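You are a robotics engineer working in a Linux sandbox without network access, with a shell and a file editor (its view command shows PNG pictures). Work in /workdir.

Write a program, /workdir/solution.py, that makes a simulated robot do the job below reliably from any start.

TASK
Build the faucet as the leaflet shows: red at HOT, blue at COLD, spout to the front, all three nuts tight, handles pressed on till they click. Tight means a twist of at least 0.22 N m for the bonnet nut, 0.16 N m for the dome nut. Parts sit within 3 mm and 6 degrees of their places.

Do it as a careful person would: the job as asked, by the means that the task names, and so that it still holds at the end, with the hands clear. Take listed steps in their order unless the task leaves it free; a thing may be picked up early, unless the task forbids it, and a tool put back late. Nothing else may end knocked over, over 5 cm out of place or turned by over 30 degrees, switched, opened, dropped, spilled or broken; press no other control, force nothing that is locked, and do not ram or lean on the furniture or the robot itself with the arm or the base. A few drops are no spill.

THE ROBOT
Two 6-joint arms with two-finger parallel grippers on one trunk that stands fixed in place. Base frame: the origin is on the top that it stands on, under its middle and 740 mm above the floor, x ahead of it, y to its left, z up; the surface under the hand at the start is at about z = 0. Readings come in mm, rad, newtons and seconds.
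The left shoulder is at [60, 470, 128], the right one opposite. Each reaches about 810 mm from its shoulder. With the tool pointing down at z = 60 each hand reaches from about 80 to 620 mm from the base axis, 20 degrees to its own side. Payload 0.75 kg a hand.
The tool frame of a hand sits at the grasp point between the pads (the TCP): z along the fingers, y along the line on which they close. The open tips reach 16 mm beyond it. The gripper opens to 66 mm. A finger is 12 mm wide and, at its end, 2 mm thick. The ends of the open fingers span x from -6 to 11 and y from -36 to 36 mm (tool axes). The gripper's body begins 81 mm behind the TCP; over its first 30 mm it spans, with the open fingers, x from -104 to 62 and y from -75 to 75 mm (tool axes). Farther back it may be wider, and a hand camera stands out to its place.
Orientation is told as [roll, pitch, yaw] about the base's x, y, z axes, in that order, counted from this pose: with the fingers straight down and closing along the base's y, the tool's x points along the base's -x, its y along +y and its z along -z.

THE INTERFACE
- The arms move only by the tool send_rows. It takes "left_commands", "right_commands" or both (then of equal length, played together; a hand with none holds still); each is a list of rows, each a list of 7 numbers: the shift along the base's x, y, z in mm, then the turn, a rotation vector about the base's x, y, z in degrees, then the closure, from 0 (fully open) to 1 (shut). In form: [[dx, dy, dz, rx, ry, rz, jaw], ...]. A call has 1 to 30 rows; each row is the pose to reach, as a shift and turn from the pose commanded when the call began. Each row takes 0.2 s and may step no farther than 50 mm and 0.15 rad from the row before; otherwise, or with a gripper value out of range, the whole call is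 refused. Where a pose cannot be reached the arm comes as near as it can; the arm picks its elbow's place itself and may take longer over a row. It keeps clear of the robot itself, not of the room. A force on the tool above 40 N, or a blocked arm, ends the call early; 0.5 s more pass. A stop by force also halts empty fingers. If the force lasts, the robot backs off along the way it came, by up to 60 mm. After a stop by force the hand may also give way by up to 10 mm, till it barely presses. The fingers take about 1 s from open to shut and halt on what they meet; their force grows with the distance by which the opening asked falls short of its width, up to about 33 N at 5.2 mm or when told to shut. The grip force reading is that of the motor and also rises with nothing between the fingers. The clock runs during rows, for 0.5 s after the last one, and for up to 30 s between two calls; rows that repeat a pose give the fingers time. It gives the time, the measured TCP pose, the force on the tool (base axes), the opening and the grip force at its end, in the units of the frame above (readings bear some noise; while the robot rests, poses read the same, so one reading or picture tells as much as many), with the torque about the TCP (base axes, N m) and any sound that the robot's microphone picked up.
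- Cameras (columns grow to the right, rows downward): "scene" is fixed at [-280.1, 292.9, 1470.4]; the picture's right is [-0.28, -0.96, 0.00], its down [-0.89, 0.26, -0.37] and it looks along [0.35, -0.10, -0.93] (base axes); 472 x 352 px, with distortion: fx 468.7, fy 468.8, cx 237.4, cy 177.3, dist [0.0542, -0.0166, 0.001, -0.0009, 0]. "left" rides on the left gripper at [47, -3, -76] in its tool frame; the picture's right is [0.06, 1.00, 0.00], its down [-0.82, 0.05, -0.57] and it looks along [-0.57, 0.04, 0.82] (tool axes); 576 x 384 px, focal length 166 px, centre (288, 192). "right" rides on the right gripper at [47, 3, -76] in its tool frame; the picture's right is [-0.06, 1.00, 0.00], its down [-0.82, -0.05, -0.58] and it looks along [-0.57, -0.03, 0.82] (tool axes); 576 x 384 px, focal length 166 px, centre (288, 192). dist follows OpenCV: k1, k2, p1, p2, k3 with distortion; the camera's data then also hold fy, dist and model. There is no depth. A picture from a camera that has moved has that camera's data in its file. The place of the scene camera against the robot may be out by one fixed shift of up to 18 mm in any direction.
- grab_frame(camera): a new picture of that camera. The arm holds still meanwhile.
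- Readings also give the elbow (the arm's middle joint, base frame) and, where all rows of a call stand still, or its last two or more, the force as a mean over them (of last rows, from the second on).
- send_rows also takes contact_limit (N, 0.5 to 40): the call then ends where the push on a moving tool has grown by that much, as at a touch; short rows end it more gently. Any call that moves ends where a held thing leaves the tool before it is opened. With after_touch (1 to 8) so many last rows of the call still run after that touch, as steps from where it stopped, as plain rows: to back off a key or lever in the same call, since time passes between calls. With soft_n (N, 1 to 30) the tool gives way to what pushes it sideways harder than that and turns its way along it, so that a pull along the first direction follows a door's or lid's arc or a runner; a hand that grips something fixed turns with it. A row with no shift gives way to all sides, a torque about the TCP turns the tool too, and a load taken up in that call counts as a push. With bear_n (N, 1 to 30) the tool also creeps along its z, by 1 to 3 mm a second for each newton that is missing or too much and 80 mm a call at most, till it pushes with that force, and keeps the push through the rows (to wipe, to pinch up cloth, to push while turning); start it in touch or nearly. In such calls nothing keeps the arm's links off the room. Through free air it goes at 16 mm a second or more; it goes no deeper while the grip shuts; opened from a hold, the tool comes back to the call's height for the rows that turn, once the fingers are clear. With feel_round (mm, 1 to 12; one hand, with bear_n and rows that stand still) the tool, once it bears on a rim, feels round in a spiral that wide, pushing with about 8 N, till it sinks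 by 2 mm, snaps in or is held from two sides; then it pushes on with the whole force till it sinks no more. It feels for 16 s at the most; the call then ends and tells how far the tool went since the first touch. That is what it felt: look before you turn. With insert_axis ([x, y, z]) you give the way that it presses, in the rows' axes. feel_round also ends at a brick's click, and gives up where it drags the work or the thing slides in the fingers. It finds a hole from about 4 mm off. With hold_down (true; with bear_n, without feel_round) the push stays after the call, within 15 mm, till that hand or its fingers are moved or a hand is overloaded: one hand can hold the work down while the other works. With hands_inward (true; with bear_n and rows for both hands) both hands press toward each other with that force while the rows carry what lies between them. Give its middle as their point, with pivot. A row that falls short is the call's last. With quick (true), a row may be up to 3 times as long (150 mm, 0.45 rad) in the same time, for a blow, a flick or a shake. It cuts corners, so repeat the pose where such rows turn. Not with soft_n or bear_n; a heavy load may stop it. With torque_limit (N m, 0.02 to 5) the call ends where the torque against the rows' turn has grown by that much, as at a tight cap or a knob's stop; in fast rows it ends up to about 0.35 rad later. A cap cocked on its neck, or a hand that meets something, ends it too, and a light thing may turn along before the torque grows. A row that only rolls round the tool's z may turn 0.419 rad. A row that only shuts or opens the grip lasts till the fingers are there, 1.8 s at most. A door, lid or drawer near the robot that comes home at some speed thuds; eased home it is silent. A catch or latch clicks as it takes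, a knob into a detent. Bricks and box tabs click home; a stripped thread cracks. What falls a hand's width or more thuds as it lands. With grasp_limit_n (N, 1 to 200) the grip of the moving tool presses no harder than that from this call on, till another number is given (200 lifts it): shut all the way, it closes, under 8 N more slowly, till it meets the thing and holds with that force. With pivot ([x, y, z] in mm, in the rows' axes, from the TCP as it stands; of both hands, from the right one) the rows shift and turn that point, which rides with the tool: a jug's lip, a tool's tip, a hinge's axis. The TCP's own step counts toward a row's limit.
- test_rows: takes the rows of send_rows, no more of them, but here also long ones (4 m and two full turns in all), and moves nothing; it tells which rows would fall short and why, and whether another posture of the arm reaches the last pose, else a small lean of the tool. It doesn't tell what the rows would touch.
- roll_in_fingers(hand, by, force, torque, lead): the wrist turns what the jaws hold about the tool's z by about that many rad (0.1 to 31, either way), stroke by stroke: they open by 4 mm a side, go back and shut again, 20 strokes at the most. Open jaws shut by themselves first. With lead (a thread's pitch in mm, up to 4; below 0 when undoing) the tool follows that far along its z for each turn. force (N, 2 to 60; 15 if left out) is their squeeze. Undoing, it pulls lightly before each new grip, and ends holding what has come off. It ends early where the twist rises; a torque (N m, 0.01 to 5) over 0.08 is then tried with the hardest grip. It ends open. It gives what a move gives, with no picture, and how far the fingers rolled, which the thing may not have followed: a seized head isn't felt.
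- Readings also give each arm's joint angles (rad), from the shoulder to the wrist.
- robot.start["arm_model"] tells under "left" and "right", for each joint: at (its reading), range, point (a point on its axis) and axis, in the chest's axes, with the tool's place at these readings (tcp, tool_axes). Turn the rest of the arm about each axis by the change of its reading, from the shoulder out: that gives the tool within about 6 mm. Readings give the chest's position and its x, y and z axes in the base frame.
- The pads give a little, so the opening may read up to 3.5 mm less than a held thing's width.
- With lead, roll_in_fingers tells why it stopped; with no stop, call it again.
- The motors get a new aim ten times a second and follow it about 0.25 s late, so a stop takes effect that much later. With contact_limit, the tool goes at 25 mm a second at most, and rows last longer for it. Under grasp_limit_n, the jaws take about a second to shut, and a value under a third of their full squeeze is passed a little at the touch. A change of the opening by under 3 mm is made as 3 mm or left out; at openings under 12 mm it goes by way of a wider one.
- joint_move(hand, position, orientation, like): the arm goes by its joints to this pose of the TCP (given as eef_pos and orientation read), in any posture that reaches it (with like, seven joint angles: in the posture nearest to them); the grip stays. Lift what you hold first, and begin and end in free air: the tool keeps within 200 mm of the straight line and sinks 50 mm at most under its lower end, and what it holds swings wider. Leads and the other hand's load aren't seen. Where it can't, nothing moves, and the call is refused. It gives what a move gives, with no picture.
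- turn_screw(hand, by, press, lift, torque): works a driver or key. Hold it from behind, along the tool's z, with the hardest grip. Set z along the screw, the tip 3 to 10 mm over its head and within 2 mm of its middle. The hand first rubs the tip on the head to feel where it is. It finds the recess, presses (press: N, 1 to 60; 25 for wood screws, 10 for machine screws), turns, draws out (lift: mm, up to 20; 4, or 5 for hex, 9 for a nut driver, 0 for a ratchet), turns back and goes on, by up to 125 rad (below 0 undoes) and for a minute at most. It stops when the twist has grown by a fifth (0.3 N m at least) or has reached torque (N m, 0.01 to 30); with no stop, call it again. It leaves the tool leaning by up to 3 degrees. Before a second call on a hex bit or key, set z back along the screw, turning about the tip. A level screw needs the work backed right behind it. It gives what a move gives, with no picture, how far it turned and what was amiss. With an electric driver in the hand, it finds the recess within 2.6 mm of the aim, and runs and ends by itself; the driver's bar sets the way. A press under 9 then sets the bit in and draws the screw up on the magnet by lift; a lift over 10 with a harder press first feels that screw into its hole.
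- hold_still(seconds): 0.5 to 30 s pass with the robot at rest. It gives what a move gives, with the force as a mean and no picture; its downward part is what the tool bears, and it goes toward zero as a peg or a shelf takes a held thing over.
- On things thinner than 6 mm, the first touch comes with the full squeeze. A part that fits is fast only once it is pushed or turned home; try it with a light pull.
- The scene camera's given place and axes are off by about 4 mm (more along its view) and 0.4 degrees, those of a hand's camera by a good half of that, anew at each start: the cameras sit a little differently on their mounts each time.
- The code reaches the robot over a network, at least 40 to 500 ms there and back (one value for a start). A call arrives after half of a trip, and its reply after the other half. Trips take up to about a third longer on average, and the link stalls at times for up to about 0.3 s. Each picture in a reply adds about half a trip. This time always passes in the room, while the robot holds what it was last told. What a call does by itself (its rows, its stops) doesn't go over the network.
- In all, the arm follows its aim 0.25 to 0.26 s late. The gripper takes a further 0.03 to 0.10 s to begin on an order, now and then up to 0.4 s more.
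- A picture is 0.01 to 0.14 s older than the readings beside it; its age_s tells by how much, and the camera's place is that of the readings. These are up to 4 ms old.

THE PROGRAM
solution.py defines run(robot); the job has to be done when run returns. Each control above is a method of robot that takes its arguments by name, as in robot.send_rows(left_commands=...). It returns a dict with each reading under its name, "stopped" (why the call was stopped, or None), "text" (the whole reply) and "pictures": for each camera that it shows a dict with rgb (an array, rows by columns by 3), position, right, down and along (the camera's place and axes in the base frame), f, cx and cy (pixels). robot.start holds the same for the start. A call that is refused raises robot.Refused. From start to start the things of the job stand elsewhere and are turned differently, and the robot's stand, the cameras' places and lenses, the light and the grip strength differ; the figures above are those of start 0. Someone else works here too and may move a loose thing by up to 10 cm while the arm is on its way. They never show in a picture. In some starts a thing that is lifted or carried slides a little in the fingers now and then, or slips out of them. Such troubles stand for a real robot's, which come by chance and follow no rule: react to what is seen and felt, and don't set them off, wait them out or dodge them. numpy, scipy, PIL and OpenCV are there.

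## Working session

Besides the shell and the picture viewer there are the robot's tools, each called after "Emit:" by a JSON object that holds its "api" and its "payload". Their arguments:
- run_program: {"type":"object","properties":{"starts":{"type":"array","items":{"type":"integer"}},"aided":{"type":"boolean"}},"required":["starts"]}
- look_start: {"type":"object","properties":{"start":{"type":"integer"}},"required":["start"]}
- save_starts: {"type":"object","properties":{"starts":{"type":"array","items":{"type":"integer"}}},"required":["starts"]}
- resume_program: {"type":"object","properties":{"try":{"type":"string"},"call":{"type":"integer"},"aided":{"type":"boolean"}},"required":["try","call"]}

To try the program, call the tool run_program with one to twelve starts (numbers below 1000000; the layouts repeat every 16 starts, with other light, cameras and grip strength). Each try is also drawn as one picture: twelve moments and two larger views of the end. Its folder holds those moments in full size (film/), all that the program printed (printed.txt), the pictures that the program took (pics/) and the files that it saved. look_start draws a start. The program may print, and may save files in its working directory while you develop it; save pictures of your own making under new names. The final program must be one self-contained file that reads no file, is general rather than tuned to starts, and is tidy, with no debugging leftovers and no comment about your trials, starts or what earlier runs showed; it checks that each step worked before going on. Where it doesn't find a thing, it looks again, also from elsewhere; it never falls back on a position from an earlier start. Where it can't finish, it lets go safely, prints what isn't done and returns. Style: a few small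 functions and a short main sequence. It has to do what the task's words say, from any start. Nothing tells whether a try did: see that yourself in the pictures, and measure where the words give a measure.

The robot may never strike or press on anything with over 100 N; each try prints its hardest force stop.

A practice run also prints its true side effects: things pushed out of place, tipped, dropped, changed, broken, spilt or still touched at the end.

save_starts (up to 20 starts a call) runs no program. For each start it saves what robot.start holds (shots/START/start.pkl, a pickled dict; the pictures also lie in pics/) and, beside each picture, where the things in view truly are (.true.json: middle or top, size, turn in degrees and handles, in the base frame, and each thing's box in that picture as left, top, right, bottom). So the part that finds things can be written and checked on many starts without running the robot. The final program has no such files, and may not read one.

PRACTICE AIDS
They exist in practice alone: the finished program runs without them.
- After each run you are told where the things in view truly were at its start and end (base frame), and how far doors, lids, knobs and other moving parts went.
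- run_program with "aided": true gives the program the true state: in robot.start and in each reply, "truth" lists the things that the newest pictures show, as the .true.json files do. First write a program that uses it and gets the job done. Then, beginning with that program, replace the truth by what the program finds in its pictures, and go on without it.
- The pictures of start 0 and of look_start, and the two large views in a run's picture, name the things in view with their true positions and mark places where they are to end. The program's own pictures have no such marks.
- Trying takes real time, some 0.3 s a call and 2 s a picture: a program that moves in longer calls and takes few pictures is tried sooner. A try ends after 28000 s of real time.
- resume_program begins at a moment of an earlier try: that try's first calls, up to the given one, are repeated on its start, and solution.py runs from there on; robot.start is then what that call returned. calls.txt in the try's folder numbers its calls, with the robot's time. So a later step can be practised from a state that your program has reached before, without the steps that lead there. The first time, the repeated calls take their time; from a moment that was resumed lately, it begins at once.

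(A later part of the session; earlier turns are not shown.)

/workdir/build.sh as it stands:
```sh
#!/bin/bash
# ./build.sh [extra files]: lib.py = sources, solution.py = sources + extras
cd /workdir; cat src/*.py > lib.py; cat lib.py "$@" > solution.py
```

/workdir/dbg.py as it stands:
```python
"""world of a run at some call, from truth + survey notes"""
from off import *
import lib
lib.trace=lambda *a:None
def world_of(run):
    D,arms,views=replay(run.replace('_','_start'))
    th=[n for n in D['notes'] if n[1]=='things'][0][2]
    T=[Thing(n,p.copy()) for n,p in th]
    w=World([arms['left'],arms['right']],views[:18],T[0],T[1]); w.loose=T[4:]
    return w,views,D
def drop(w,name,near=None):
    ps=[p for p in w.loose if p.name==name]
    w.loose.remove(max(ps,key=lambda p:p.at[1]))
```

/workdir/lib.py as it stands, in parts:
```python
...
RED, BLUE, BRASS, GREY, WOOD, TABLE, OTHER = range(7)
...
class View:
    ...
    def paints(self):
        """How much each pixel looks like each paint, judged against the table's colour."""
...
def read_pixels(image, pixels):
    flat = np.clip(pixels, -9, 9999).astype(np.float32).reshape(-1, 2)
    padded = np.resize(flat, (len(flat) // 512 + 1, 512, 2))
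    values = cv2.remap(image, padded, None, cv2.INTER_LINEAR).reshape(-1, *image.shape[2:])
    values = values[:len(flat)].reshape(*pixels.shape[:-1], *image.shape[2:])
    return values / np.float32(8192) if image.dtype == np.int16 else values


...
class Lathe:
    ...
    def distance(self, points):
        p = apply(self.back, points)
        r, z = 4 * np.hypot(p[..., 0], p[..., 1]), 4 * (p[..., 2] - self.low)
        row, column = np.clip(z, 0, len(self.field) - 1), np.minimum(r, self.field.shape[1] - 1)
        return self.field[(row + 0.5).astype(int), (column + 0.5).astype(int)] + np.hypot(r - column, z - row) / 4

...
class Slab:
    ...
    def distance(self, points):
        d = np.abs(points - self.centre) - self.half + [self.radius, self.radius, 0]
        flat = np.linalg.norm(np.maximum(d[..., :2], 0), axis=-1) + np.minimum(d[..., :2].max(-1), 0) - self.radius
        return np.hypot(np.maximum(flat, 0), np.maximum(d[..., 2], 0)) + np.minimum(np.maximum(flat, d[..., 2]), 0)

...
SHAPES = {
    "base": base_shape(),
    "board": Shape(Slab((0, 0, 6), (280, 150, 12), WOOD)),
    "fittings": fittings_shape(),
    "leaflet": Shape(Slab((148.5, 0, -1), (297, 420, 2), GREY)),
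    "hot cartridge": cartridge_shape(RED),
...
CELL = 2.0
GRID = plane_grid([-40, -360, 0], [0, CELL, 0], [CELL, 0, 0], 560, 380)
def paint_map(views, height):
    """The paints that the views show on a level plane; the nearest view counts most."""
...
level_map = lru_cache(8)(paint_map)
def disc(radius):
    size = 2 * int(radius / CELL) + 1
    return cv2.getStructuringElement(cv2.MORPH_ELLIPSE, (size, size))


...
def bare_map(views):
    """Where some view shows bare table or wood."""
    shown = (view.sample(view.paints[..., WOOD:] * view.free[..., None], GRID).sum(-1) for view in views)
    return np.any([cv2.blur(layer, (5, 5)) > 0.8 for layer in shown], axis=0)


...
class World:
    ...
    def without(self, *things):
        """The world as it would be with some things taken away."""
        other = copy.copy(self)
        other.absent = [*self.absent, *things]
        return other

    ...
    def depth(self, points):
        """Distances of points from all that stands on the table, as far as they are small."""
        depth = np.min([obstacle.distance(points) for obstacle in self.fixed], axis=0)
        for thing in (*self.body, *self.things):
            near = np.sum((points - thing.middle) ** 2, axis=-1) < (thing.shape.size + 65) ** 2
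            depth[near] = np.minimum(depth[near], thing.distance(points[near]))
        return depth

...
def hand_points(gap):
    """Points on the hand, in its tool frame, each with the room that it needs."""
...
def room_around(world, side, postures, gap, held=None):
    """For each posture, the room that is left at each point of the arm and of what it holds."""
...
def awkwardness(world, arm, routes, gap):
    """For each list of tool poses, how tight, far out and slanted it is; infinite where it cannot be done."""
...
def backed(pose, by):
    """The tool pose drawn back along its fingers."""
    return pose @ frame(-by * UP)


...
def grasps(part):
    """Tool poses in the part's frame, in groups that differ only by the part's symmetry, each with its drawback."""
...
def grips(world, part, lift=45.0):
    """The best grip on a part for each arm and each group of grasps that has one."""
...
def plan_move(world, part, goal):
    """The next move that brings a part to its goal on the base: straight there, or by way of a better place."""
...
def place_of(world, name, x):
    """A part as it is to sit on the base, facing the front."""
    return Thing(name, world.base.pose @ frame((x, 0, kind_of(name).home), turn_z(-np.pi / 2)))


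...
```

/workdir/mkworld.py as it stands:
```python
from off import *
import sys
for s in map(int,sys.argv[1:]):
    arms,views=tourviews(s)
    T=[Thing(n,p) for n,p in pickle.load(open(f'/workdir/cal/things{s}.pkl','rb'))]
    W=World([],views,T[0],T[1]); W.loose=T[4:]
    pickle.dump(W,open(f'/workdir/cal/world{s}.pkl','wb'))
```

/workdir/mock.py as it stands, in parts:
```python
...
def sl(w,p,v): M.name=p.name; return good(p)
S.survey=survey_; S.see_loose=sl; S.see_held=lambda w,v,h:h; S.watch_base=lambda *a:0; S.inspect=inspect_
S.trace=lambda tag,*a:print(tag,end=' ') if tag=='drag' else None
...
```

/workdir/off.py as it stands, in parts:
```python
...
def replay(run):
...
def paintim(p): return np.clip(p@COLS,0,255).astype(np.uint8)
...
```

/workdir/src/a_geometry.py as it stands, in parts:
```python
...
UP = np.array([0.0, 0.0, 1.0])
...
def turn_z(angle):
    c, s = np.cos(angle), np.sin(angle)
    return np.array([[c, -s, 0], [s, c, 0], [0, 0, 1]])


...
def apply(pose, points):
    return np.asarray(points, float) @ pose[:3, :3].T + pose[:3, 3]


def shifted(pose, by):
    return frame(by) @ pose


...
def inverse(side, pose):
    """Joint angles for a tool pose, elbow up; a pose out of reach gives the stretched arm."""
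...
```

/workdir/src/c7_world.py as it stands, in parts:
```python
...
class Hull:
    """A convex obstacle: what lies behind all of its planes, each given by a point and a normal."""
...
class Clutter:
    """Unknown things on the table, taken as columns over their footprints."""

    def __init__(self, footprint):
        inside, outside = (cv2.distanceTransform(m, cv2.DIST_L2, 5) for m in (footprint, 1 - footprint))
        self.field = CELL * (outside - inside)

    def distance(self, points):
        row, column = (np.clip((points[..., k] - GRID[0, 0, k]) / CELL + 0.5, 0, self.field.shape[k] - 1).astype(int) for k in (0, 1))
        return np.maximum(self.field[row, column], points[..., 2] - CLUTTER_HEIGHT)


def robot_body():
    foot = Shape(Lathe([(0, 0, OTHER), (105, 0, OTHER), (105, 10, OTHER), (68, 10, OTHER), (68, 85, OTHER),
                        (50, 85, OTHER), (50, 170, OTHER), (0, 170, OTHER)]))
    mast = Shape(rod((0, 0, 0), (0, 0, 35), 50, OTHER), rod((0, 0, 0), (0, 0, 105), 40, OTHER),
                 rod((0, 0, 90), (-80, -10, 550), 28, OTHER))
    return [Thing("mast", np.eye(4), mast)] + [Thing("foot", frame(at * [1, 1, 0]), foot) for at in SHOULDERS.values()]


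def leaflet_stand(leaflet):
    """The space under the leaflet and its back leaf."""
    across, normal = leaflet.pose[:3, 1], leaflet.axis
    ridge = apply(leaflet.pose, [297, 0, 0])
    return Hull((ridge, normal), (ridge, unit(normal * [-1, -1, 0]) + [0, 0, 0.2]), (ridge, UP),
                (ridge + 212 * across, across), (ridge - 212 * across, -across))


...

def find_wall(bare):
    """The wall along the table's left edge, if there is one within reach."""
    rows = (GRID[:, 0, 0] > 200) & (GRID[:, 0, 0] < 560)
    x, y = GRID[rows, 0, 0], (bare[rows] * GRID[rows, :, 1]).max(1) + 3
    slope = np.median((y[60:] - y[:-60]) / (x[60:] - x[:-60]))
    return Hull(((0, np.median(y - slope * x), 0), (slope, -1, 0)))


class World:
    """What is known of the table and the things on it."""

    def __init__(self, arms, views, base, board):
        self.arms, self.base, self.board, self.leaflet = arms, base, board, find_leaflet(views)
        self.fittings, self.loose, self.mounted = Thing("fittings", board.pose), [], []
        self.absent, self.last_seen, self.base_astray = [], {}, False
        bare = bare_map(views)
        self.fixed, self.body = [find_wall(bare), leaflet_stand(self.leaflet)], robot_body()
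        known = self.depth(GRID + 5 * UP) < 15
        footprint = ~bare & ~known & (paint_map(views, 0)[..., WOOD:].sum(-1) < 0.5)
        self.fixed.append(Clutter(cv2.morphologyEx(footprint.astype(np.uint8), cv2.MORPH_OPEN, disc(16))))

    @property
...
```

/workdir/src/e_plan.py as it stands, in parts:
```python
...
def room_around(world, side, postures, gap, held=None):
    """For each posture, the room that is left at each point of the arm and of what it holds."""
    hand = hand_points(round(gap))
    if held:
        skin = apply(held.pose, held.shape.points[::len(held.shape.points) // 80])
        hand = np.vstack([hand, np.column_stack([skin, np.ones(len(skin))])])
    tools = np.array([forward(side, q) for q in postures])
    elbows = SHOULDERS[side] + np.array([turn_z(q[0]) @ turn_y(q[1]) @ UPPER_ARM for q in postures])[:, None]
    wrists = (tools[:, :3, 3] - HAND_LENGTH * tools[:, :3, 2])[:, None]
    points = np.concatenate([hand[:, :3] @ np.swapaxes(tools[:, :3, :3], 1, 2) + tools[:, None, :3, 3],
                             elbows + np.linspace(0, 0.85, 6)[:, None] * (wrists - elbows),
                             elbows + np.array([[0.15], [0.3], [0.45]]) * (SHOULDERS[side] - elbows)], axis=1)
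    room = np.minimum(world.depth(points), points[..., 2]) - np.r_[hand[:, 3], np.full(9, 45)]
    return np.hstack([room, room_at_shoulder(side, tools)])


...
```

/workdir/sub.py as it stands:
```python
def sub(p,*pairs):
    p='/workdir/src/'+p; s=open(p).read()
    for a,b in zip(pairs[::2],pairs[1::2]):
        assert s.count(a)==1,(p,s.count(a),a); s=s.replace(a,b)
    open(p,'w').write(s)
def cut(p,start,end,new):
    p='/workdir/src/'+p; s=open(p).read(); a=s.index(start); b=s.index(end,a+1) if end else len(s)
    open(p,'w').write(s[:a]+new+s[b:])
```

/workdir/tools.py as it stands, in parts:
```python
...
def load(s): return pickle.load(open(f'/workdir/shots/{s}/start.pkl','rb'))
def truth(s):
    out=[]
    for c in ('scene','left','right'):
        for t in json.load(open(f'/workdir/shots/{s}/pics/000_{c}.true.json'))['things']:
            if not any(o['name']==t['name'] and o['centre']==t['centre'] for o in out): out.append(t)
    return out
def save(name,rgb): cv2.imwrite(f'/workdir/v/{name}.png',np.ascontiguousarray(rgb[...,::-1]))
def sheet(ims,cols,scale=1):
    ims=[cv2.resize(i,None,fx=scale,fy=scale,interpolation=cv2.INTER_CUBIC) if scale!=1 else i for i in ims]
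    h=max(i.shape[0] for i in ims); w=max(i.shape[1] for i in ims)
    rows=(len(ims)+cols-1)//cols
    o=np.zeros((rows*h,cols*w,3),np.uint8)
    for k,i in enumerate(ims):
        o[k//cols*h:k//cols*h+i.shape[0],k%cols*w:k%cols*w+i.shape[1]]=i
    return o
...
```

```bash
cd /workdir && cat > /tmp/cl.py <<'EOF'
from dbg import *
import sys
ims=[]
for run in sys.argv[1:]:
    w,views,D=world_of(run); vs=views[:18]
    bare=bare_map(vs); w0=w.without(*w.loose); w0.fixed=w.fixed[:2]
    known=w0.depth(GRID+5*UP)<15
    raw=(~bare&~known&(paint_map(vs,0)[...,WOOD:].sum(-1)<0.5)).astype(np.uint8)
    op=cv2.morphologyEx(raw,cv2.MORPH_OPEN,disc(16))
    rec=raw&cv2.dilate(op,disc(14))
    im=np.zeros(raw.shape+(3,),np.uint8); im[bare]=(70,40,10); im[known]=(0,90,0); im[raw>0]=(110,110,110); im[rec>0]=(255,255,0); im[op>0]=(255,255,255)
    s=int(run.split('_')[1])%16
    for t in truth(s):
        if t['name'] in SHAPES or t['name'] in('faucet base','swivel spout'): continue
        c=np.array(t['centre'] if 'centre' in t else t['top']); sz=t.get('size')
        if sz is None: continue
        a=turn_z(np.radians(t.get('yaw',0)))
        P=np.array([c+a@[x*sz[0]/2,y*sz[1]/2,0] for x,y in((1,1),(1,-1),(-1,-1),(-1,1))])
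        px=np.column_stack([(P[:,1]+360)/2,(P[:,0]+40)/2]).round().astype(np.int32)
        cv2.polylines(im,[px],True,(255,0,0),1)
        if -40<c[0]<720 and -360<c[1]<760: print(run,t['name'],c,sz,t.get('yaw'))
    ims.append(im[::-1,::-1].copy()); level_map.cache_clear()
save('cl',sheet(ims,3,1))
EOF
./py /tmp/cl.py 023_78 023_48 023_66 023_70 023_73 023_75
```

```text
023_48 small-parts cup [ 389. -330.   50.] [58.0, 90.0, 100.0] -92.0
023_75 small-parts cup [ 389. -330.   50.] [58.0, 90.0, 100.0] -92.0
```

View /workdir/v/cl.png

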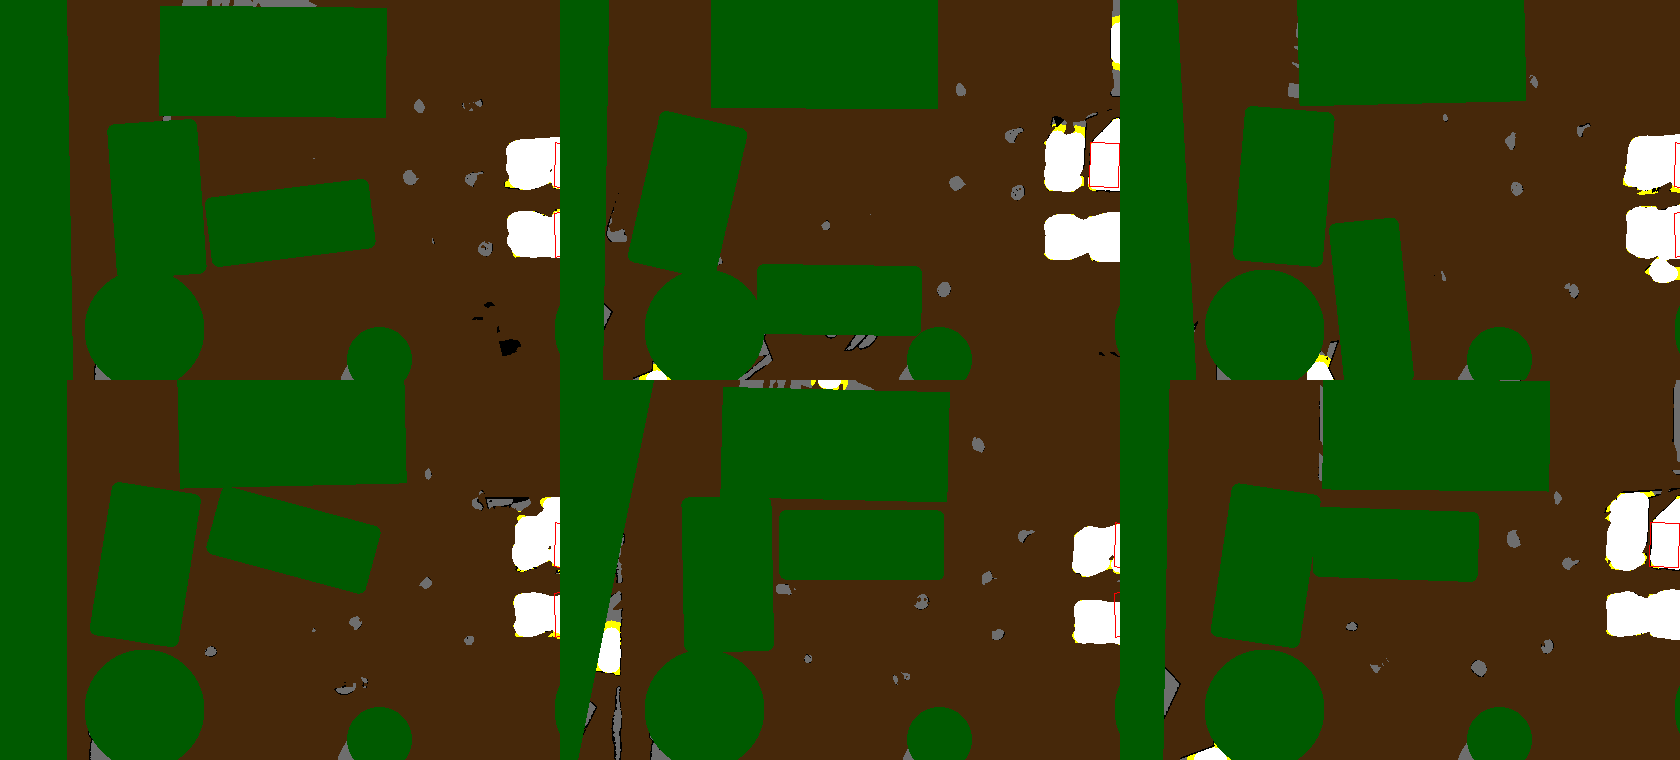

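```bash
cd /workdir && cat > /tmp/wl.py <<'EOF'
from dbg import *
import sys
ims=[]
for run in sys.argv[1:]:
    D,arms,views=replay(run.replace('_','_start'))
    print(run,arms['left'].white,arms['left'].table_tint*100)
    for k in (0,9):
        v=views[k]; p=v.paints.astype(np.float32)/8192
        ims+=[v.rgb,paintim(p)]
save('cl',sheet(ims,4,0.7))
EOF
./py /tmp/wl.py 023_73 023_66 023_48
```

```text
023_73 0.23054378 [ 17.7 -16.4]
023_66 0.3398354 [ 21.4 -22.4]
023_48 0.29747188 [ 20.8 -18.1]
```

View /workdir/v/cl.png

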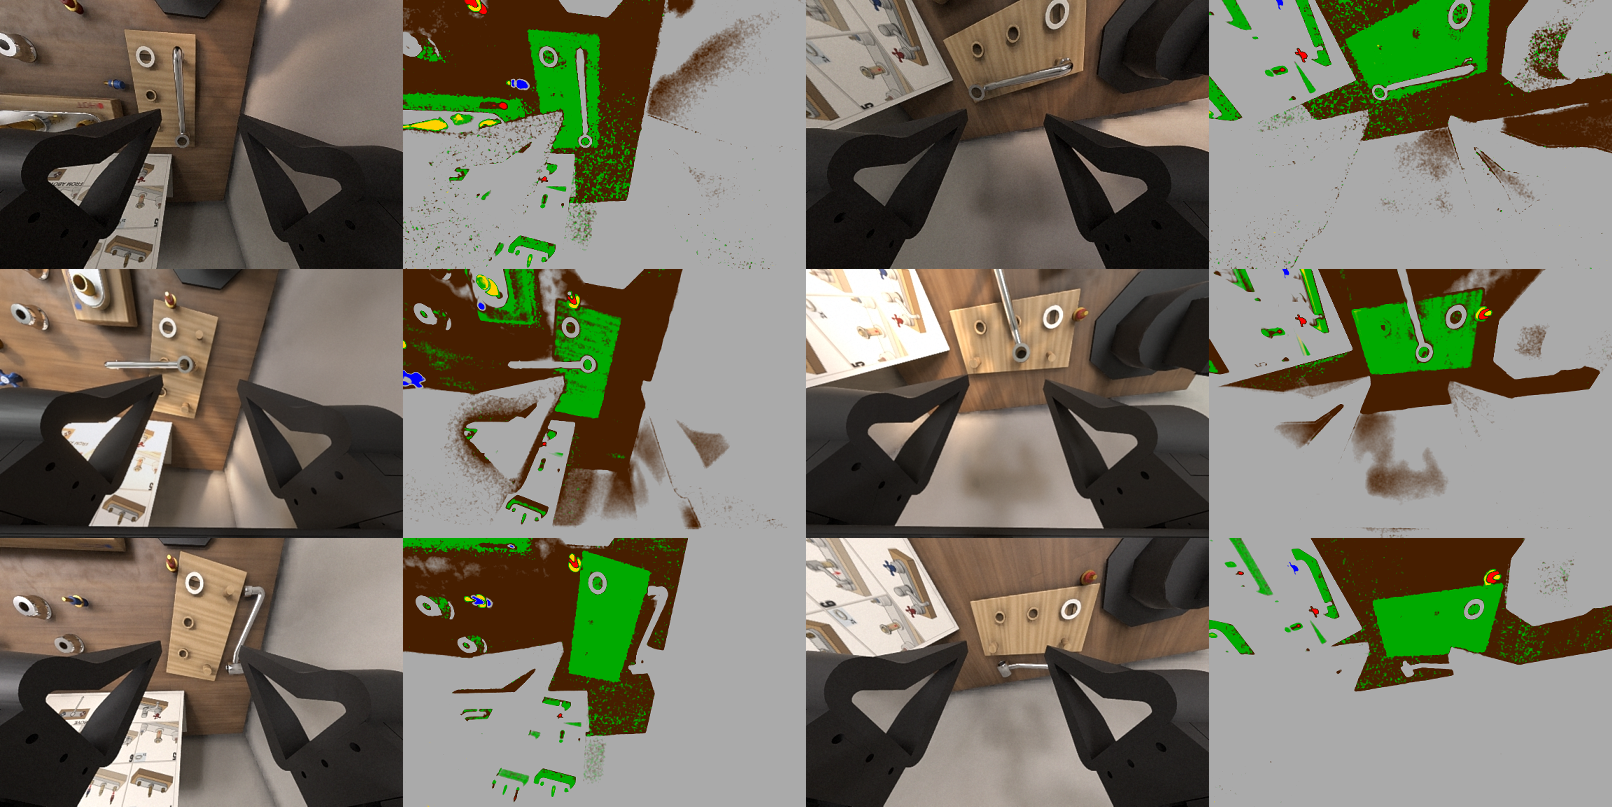

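```bash
cd /workdir && cat > /tmp/e2.py <<'EOF'
from sub import *
cut('c7_world.py','def find_wall','class World','''def find_wall(grey):
    """The wall along the table's left edge: the line beyond which the map most plainly turns grey."""
    contrast = cv2.filter2D(grey.astype(np.float32), -1, np.r_[np.full(6, -2.0), 0, np.ones(12)][None], anchor=(6, 0))

    def plainness(line):
        x = np.arange(160, 600, 4.0)
        return read_pixels(contrast, np.column_stack([line[0] + line[1] * (x - 380) - GRID[0, 0, 1], x - GRID[0, 0, 0]]) / CELL).sum()

    y, slope = max(itertools.product(np.arange(560, 740, 2.0), np.arange(-0.15, 0.15, 0.01)), key=plainness)
    return Hull(((380, y, 0), (slope, -1, 0)))


''')
sub('c7_world.py','''        bare = bare_map(views)
        self.fixed, self.body = [find_wall(bare), leaflet_stand(self.leaflet)], robot_body()
        known = self.depth(GRID + 5 * UP) < 15
        footprint = ~bare & ~known & (paint_map(views, 0)[..., WOOD:].sum(-1) < 0.5)
        self.fixed.append(Clutter(cv2.morphologyEx(footprint.astype(np.uint8), cv2.MORPH_OPEN, disc(16))))
''','''        paints = paint_map(views, 0)
        self.fixed, self.body = [find_wall(paints[..., GREY]), leaflet_stand(self.leaflet)], robot_body()
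        self.fixed.append(Clutter(~bare_map(views) & (paints[..., WOOD:].sum(-1) < 0.5) & (self.depth(GRID + 5 * UP) > 15)))
''','''    """Unknown things on the table, taken as columns over their footprints."""

    def __init__(self, footprint):
''','''    """Unknown things on the table, taken as columns over the larger patches that they cover, with a margin."""

    def __init__(self, covered):
        covered = covered.astype(np.uint8)
        footprint = cv2.dilate(covered & cv2.dilate(cv2.erode(covered, disc(16)), disc(26)), disc(6))
''')
EOF
./py /tmp/e2.py && ./build.sh rec.py && cat > /tmp/wl2.py <<'EOF'
from off import *
import sys
def old(bare):
    rows = (GRID[:, 0, 0] > 200) & (GRID[:, 0, 0] < 560)
    x, y = GRID[rows, 0, 0], (bare[rows] * GRID[rows, :, 1]).max(1) + 3
    slope = np.median((y[60:] - y[:-60]) / (x[60:] - x[:-60]))
    return np.median(y - slope * x)+380*slope, slope
runs=sorted([p.split('/')[-1] for p in glob.glob('/workdir/runs/02[13]_*')],key=lambda r:int(r.split('start')[1])%16)
for run in runs[int(sys.argv[1])::2]:
    try: D,arms,views=replay(run)
    except Exception as e: print(run,e); continue
    vs=views[:18]; h=find_wall(paint_map(vs,0)[...,GREY]); n=h.normals[0]
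    print('%2d'%(int(run.split('start')[1])%16),run,'old %.0f %.3f'%old(bare_map(vs)),'new %.0f %.3f'%((h.levels[0]-380*n[0])/n[1],-n[0]/n[1]),flush=True)
EOF
(./py /tmp/wl2.py 0 > /tmp/o0 & ./py /tmp/wl2.py 1 > /tmp/o1; wait; sort -n /tmp/o0 /tmp/o1)
```

```text
 0 021_start48 old 681 -0.017 new 680 -0.020
 0 023_start48 old 681 -0.017 new 682 -0.010
 0 023_start64 old 681 -0.017 new 682 -0.010
 2 023_start66 old 642 0.050 new 638 0.020
 3 021_start51 old 635 0.000 new 634 0.000
 4 023_start68 old 635 0.000 new 636 0.000
 5 021_start53 old 637 0.000 new 636 0.000
 6 021_start54 old 637 0.000 new 636 -0.010
 6 023_start70 old 639 0.000 new 638 0.000
 7 021_start55 old 592 0.017 new 590 0.020
 7 023_start71 old 593 0.017 new 592 0.020
 8 021_start56 old 644 -0.067 new 634 0.000
 8 023_start56 old 636 0.017 new 636 0.000
 9 021_start57 old 635 -0.017 new 634 -0.020
 9 023_start73 old 654 -0.200 new 632 -0.020
10 021_start58 old 635 0.000 new 634 0.000
10 023_start74 old 633 0.000 new 632 0.000
11 021_start59 old 679 -0.017 new 680 -0.020
11 023_start75 old 680 -0.017 new 680 -0.010
13 021_start61 old 629 -0.017 new 628 -0.020
14 021_start62 old 633 0.000 new 634 0.000
14 023_start78 old 635 0.017 new 634 0.000
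15 021_start63 old 633 0.000 new 634 0.000
15 023_start79 old 635 0.000 new 634 0.000
```

```bash
cd /workdir && cat > /tmp/e3.py <<'EOF'
from sub import *
sub('c7_world.py','np.arange(560, 740, 2.0)','np.arange(540, 740, 2.0)')
sub('e_plan.py','np.r_[hand[:, 3], np.full(9, 45)]','np.r_[hand[:, 3], 75, 60, 45, 45, 45, 45, 70, 65, 60]')
EOF
./py /tmp/e3.py && ./build.sh rec.py && (./py mkworld.py 0 1 2 3 4 5 6 7 & ./py mkworld.py 8 9 10 11 12 13 14 15; wait) && (./py plantest.py 0 1 2 3 4 5 6 7 > /tmp/o0 & ./py plantest.py 8 9 10 11 12 13 14 15 > /tmp/o1; wait; cat /tmp/o0 /tmp/o1)
```

```text
0 hc l6/15,15|cc l4|bn l5|bn l5|bc l4|bc l4|br l4|s l13/26,26>413,67 l17/54,27|dn r11/30,30>240,0 l5|hh r10/15,15|ch l8/15,15 38s
1 hc l4|cc l4|bn l5|bn l5|bc l4|bc l4|br l4|s l5|dn l10/30,30|hh r6>160,-40 l6|ch l9/15,15 19s
2 hc l4|cc l4|bn l6|bn l6|bc l4|bc l4|br l5|s l19/21,14|dn r11/15,15>240,0 l5|hh r6>240,0 l6|ch l9/15,15 38s
3 hc l4|cc l4|bn l5|bn l5|bc l4|bc l4|br l7/15,15|s l5|dn r8>180,-20 l5|hh r6>180,-20 l6|ch l9/15,15 18s
4 hc l4|cc l15/15,2>161,144 l17/43,60|bn l6|bn l6|bc l4|bc l4|br l4|s l5|dn r7>140,80 l5|hh r6>140,80 l6|ch r8/15,15 78s
5 hc l4|cc l4|bn l5|bn l5|bc l4|bc l4|br l4|s l5|dn r9/15,15>180,-40 l5|hh r6>180,-40 l6|ch r9/15,15 18s
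6 hc l4|cc l4|bn l5|bn l5|bc l4|bc l4|br l4|s l6|dn r9/15,15>240,0 l5|hh r6>240,0 l6|ch l9/15,15 14s
7 hc l4|cc l4|bn l5|bn l5|bc l5|bc l4|br l7/15,15|s l5|dn r7>160,40 l5|hh r8/15,15|ch r6>160,40 l6 16s
8 hc l4|cc l4|bn l5|bn l5|bc l4|bc l4|br l5|s l5|dn r7>160,0 l5|hh r6>160,0 l6|ch r6>160,0 l6 21s
9 hc l4|cc l21/49,60|bn l5|bn l5|bc l4|bc l4|br l4|s l5|dn r12/30,30>240,0 l5|hh r6>160,0 l6|ch l9/15,15 46s
10 hc l4|cc l6/15,15|bn l5|bn l5|bc l7/15,15|bc l6/15,15|br l4|s l5|dn r7>320,0 l5|hh r6>160,0 l6|ch l10/15,15 17s
11 hc l4|cc l4|bn l5|bn l5|bc l4|bc l4|br l4|s l5|dn r7>180,0 l5|hh r6>180,0 l6|ch l8/15,15 18s
12 hc l4|cc l4|bn l7/15,15|bn l7/15,15|bc l4|bc l4|br l5|s l5|dn r8/15,15>160,-40 l5|hh r7>160,-40 l6|ch l8/15,15 19s
13 hc l4|cc l4|bn l5|bn l5|bc l4|bc l4|br l4|s l5|dn r7>160,0 l5|hh r6>160,0 l6|ch l9/15,15 18s
14 hc l4|cc l8/16,16>402,214 l12/29,45|bn l7/15,15|bn l7/15,15|bc l4|bc l4|br l4|s l5|dn r8/15,15>160,0 l5|hh r9/15,15|ch l9/15,15 77s
15 hc l4|cc l4|bn l5|bn l5|bc l4|bc l4|br l4|s l11/20,20>319,179 l23/27,68|dn r7/15,15|hh r9/15,15|ch r6 24s
```

```bash
cd /workdir && cat > /tmp/el.py <<'EOF'
import pickle,numpy as np
np.set_printoptions(precision=2,suppress=True,linewidth=200)
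for run,(y,s) in {'023_start48':(682,-.01),'023_start64':(682,-.01),'023_start66':(638,.02),'023_start71':(592,.02),'023_start74':(632,0),'023_start79':(634,0),'023_start68':(636,0),'021_start55':(590,.02)}.items():
    D=pickle.load(open(f'runs/{run}/log.pkl','rb'))
    R=[(y+s*(r['left_elbow'][0]-380)-r['left_elbow'][1],i+1,np.array(r['left_elbow']),np.array(r['left_joint angles']),r['stopped']) for i,(n,k,r) in enumerate(D['log']) if 'left_elbow' in r]
    R.sort(key=lambda t:t[0]); print(run); last=[]
    for t in R:
        if all(abs(t[1]-l)>8 for l in last): print('  %.0f'%t[0],*t[1:]); last.append(t[1])
        if len(last)>=3: break
EOF
./py /tmp/el.py
```

```text
023_start48
  62 351 [-27.  624.1 377. ] [ 1.06 -0.81  0.    2.47  0.04  1.49 -0.45] None
  64 298 [-25.9 621.9 378.9] [ 1.06 -0.8   0.    2.45  0.05  1.5  -0.46] None
  66 246 [-22.1 620.  382.1] [ 1.07 -0.79  0.    2.44  0.04  1.5  -0.45] None
023_start64
  67 285 [ 45.9 617.9 396. ] [ 1.48 -0.7   0.    2.4   0.04  1.45  1.26] None
  68 224 [-20.9 618.  382.9] [ 1.07 -0.78  0.    2.44  0.04  1.5  -0.44] None
  68 348 [-22.9 617.9 381.9] [ 1.06 -0.79  0.    2.46  0.04  1.48 -0.46] None
023_start66
  73 561 [ 38.2 557.9 420.2] [ 1.32 -0.5   0.    2.19  0.01  1.42 -0.63] None
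  75 68 [ 96.9 557.8 419. ] [ 1.97 -0.51  0.    2.32 -0.02  1.33  0.83] None
  77 369 [ 60.2 555.1 422.1] [ 1.57 -0.48  0.    2.28 -0.02  1.33  1.48] None
023_start71
  70 329 [ -2.9 513.9 424.2] [ 0.61 -0.45  0.    2.5  -0.05  1.04  2.39] None
  76 339 [  4.  508.9 426.1] [ 0.61 -0.42  0.    2.53 -0.05  0.98  2.39] None
  86 17 [ 38.  499.1 432.1] [ 0.93 -0.32  0.    1.89  0.07  1.62  0.93] None
023_start74
  132 683 [ 37.9 500.1 432.2] [ 0.93 -0.32  0.    1.88  0.06  1.64  1.02] None
  132 17 [ 38.2 500.  432.1] [ 0.93 -0.32  0.    1.89  0.07  1.62  0.93] None
  132 550 [ 38.  500.  432.1] [ 0.93 -0.32  0.    1.88  0.06  1.64  1.02] None
023_start79
  134 17 [ 36.9 499.9 431.8] [ 0.93 -0.32  0.    1.9   0.07  1.61  0.93] None
  144 354 [ 12.1 489.9 429. ] [ 0.39 -0.37  0.    2.44  0.01  1.07 -0.87] None
  152 394 [141.  481.9 422.9] [-0.14  0.07  0.    2.25 -0.31  1.03 -2.3 ] None
023_start68
  136 17 [ 37.  500.2 431.9] [ 0.93 -0.32  0.    1.9   0.07  1.61  0.94] None
  143 1 [ 27.  493.  430.9] [ 0.61 -0.33  0.    1.45  0.    2.03  0.61] None
  155 357 [ 35.3 481.2 433. ] [ 0.42 -0.28  0.    2.37  0.04  1.06  1.72] None
021_start55
  66 347 [ -4.9 516.1 422.9] [ 0.62 -0.46  0.    2.5  -0.05  1.04  2.4 ] None
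  82 17 [ 37.  501.  430.9] [ 0.93 -0.32  0.    1.9   0.07  1.61  0.92] None
  102 1 [ 39.1 480.9 432.9] [ 0.46 -0.27  0.    1.42  0.    2.    0.46] None
```

```bash
cd /workdir && cat > /tmp/e3.py <<'EOF'
from sub import *
sub('e_plan.py','np.r_[hand[:, 3], 75, 60, 45, 45, 45, 45, 70, 65, 60]','np.r_[hand[:, 3], 61, 52, 45, 45, 45, 45, 61, 58, 55]')
EOF
./py /tmp/e3.py && ./build.sh rec.py && sed -i 's/S.see_held=lambda w,v,h:h/S.see_held=lambda w,v,h:None/' mock.py && (./py plantest.py 0 2 > /tmp/o0 & ./py mock.py 5 6 0 2 7 > /tmp/o1 2>&1; wait; cat /tmp/o0 /tmp/o1)
```

```text
0 hc l6/15,15|cc l4|bn l5|bn l5|bc l4|bc l4|br l4|s l13/26,26>413,67 l17/54,27|dn r11/30,30>240,0 l5|hh r10/15,15|ch l8/15,15 37s
2 hc l4|cc l4|bn l6|bn l6|bc l4|bc l4|br l5|s l19/21,14|dn r11/15,15>240,0 l5|hh r6>240,0 l6|ch l9/15,15 55s
drag The faucet is built.
5 sim 887 calls 403 pics 110 cpu 26
drag drag The faucet is built.
6 sim 987 calls 457 pics 122 cpu 35
drag The faucet is built.
0 sim 918 calls 416 pics 114 cpu 66
drag The faucet is built.
2 sim 887 calls 398 pics 110 cpu 66
drag The faucet is built.
7 sim 957 calls 446 pics 118 cpu 31
```

```bash
cd /workdir && grep "move: spout" runs/023_start66/trace.txt runs/023_start48/trace.txt runs/023_start64/trace.txt runs/023_start79/trace.txt; cat > /tmp/p2.py <<'EOF'
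from off import *
class A: 
    def __init__(s,side): s.side=side; s.setbacks=[]
W=pickle.load(open('/workdir/cal/world2.pkl','rb')); W.arms=[A('left'),A('right')]
p=[p for p in W.loose if p.name=='spout'][0]; goal=place_of(W,'spout',0)
W.loose=[q for q in W.loose if q.name in('spout','dome nut','hot handle','cold handle')]
m=plan_move(W,p,goal); print(m.take.cost,m.put.cost,m.take.tool[:3,3],m.put.tool[:3,3],m.take.opening)
for g,w in((m.take,W),(m.put,W.without(p))):
    for t in (g.tool,backed(g.tool,50),shifted(g.tool,45*UP)):
        q=inverse('left',t); r=room_around(w,'left',[q],g.opening)[0]; print(q,r.min(),r.argmin()-len(r),r[-11:])
EOF
./py /tmp/p2.py
```

```text
runs/023_start66/trace.txt:#370 move: spout left cost 8.2 at [337.5 386.3  46.2] to [112.3 265.6  67.5] tilts 18 14 cpu 95
runs/023_start48/trace.txt:#388 move: spout left cost 11.5 at [361.5 608.6  27.3] to [327.4 152.6  20.8] tilts 23 23 cpu 112
runs/023_start48/trace.txt:#409 move: spout left cost 17.7 at [356.3  77.4  29.4] to [118.2 206.3  70.7] tilts 52 38 cpu 130
runs/023_start48/trace.txt:#441 move: spout left cost 5.8 at [361.5  74.9  27.3] to [266.5  47.8  19.5] tilts 1 1 cpu 163
runs/023_start48/trace.txt:#461 move: spout left cost 18.8 at [303.3 119.8  29. ] to [118.1 206.6  70.9] tilts 29 63 cpu 178
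runs/023_start48/trace.txt:#504 move: spout left cost 22.2 at [354.3  83.   30.2] to [117.8 206.6  70.8] tilts 38 54 cpu 210
runs/023_start64/trace.txt:#383 move: spout left cost 8.5 at [366.8 609.4  24.5] to [336.1  49.1  18.9] tilts 11 11 cpu 113
runs/023_start64/trace.txt:#404 move: spout left cost 16.1 at [303.1 125.7  30.9] to [119.4 204.5  71.4] tilts 52 27 cpu 131
runs/023_start79/trace.txt:#386 move: spout left cost 10.8 at [315.2 562.1  27. ] to [182.7 124.7  19.3] tilts 20 20 cpu 102
runs/023_start79/trace.txt:#406 move: spout left cost 20.0 at [239.8 184.2  29. ] to [221.5  52.3  69.4] tilts 35 54 cpu 114
15.597425072475064 3.808343485730457 [338.9 388.1  41.3] [123.9 184.8 143.8] 40
[-0.4  0.2  2.   0.2  1.2 -2.2] 3.5539746099799707 -268 [147.4 173.1 196.7 213.4 230.1 210.7 140.3 136.3 124.3 124.1 178.8]
[-0.4  0.1  1.9  0.2  1.4 -2.2] 30.339274721850785 -270 [144.6 173.2 199.8 219.4 239.  239.3 138.  134.4 126.8 146.8 197.2]
[-0.4  0.1  2.   0.2  1.4 -2.1] 25.29456097109155 -270 [137.3 164.7 190.1 208.5 226.9 245.3 131.8 129.3 126.8 131.8 182.9]
[-1.2 -0.1  2.  -0.2  1.3 -2.7] 57.62967953641322 -229 [118.8 173.1 225.5 234.6 218.4 202.2 116.1 116.3 116.6 166.4 173.6]
[-1.2 -0.2  1.9 -0.2  1.5 -2.7] 82.19077804281886 -277 [111.3 166.8 220.4 259.6 251.5 243.5 109.7 111.1 112.5 194.6 200.4]
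[-1.2 -0.2  1.9 -0.2  1.5 -2.7] 76.93523137809042 -278 [108.3 164.4 218.5 257.8 249.1 237.7 107.1 109.  110.8 191.2 195.3]
```

```bash
cd /workdir && cat >> /tmp/p2.py <<'EOF'
print(W.fittings.distance(apply(m.take.tool, hand_points(16)[:12, :3])), p.pose, m.take.group)
for k,g in sorted(grips(W,p).items(),key=lambda kg:kg[1].cost)[:6]: print(k[0].side,k[1],g.cost,g.tool[:3,3],g.opening,W.fittings.distance(apply(g.tool, hand_points(16)[:12, :3])).min())
print(grasps(p)[m.take.group][1], awkwardness(W,W.arms[0],[[m.take.tool]],40))
EOF
./py /tmp/p2.py | tail -13
```

```text
[-1.2 -0.2  1.9 -0.2  1.5 -2.7] 82.19077804281886 -277 [111.3 166.8 220.4 259.6 251.5 243.5 109.7 111.1 112.5 194.6 200.4]
[-1.2 -0.2  1.9 -0.2  1.5 -2.7] 76.93523137809042 -278 [108.3 164.4 218.5 257.8 249.1 237.7 107.1 109.  110.8 191.2 195.3]
[ 0.6  3.8  0.   3.8 -1.2  1.8 -0.2  2.   2.   2.   3.2  3. ] [[  0.2   1.   -0.  326. ]
 [ -0.9   0.2  -0.3 468.5]
 [ -0.3   0.1   0.9  23.8]
 [  0.    0.    0.    1. ]] 91
left 117 11.578049794075788 [336.3 384.7  39.4] 40 3.0
left 76 11.999267542908758 [337.2 390.3  40.8] 40 1.25
left 99 12.10458351755215 [336.5 391.2  41.7] 40 -0.25
left 98 12.652704680621156 [337.2 390.3  36.7] 40 -0.5
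left 97 12.793899423278832 [336.5 391.2  41.7] 40 -0.5
left 103 13.788517686804777 [337.  387.8  41.4] 40 -0.5
0.8 [3.4]
```

```bash
cd /workdir && ./build.sh rec.py
```

```text
(no output)
```

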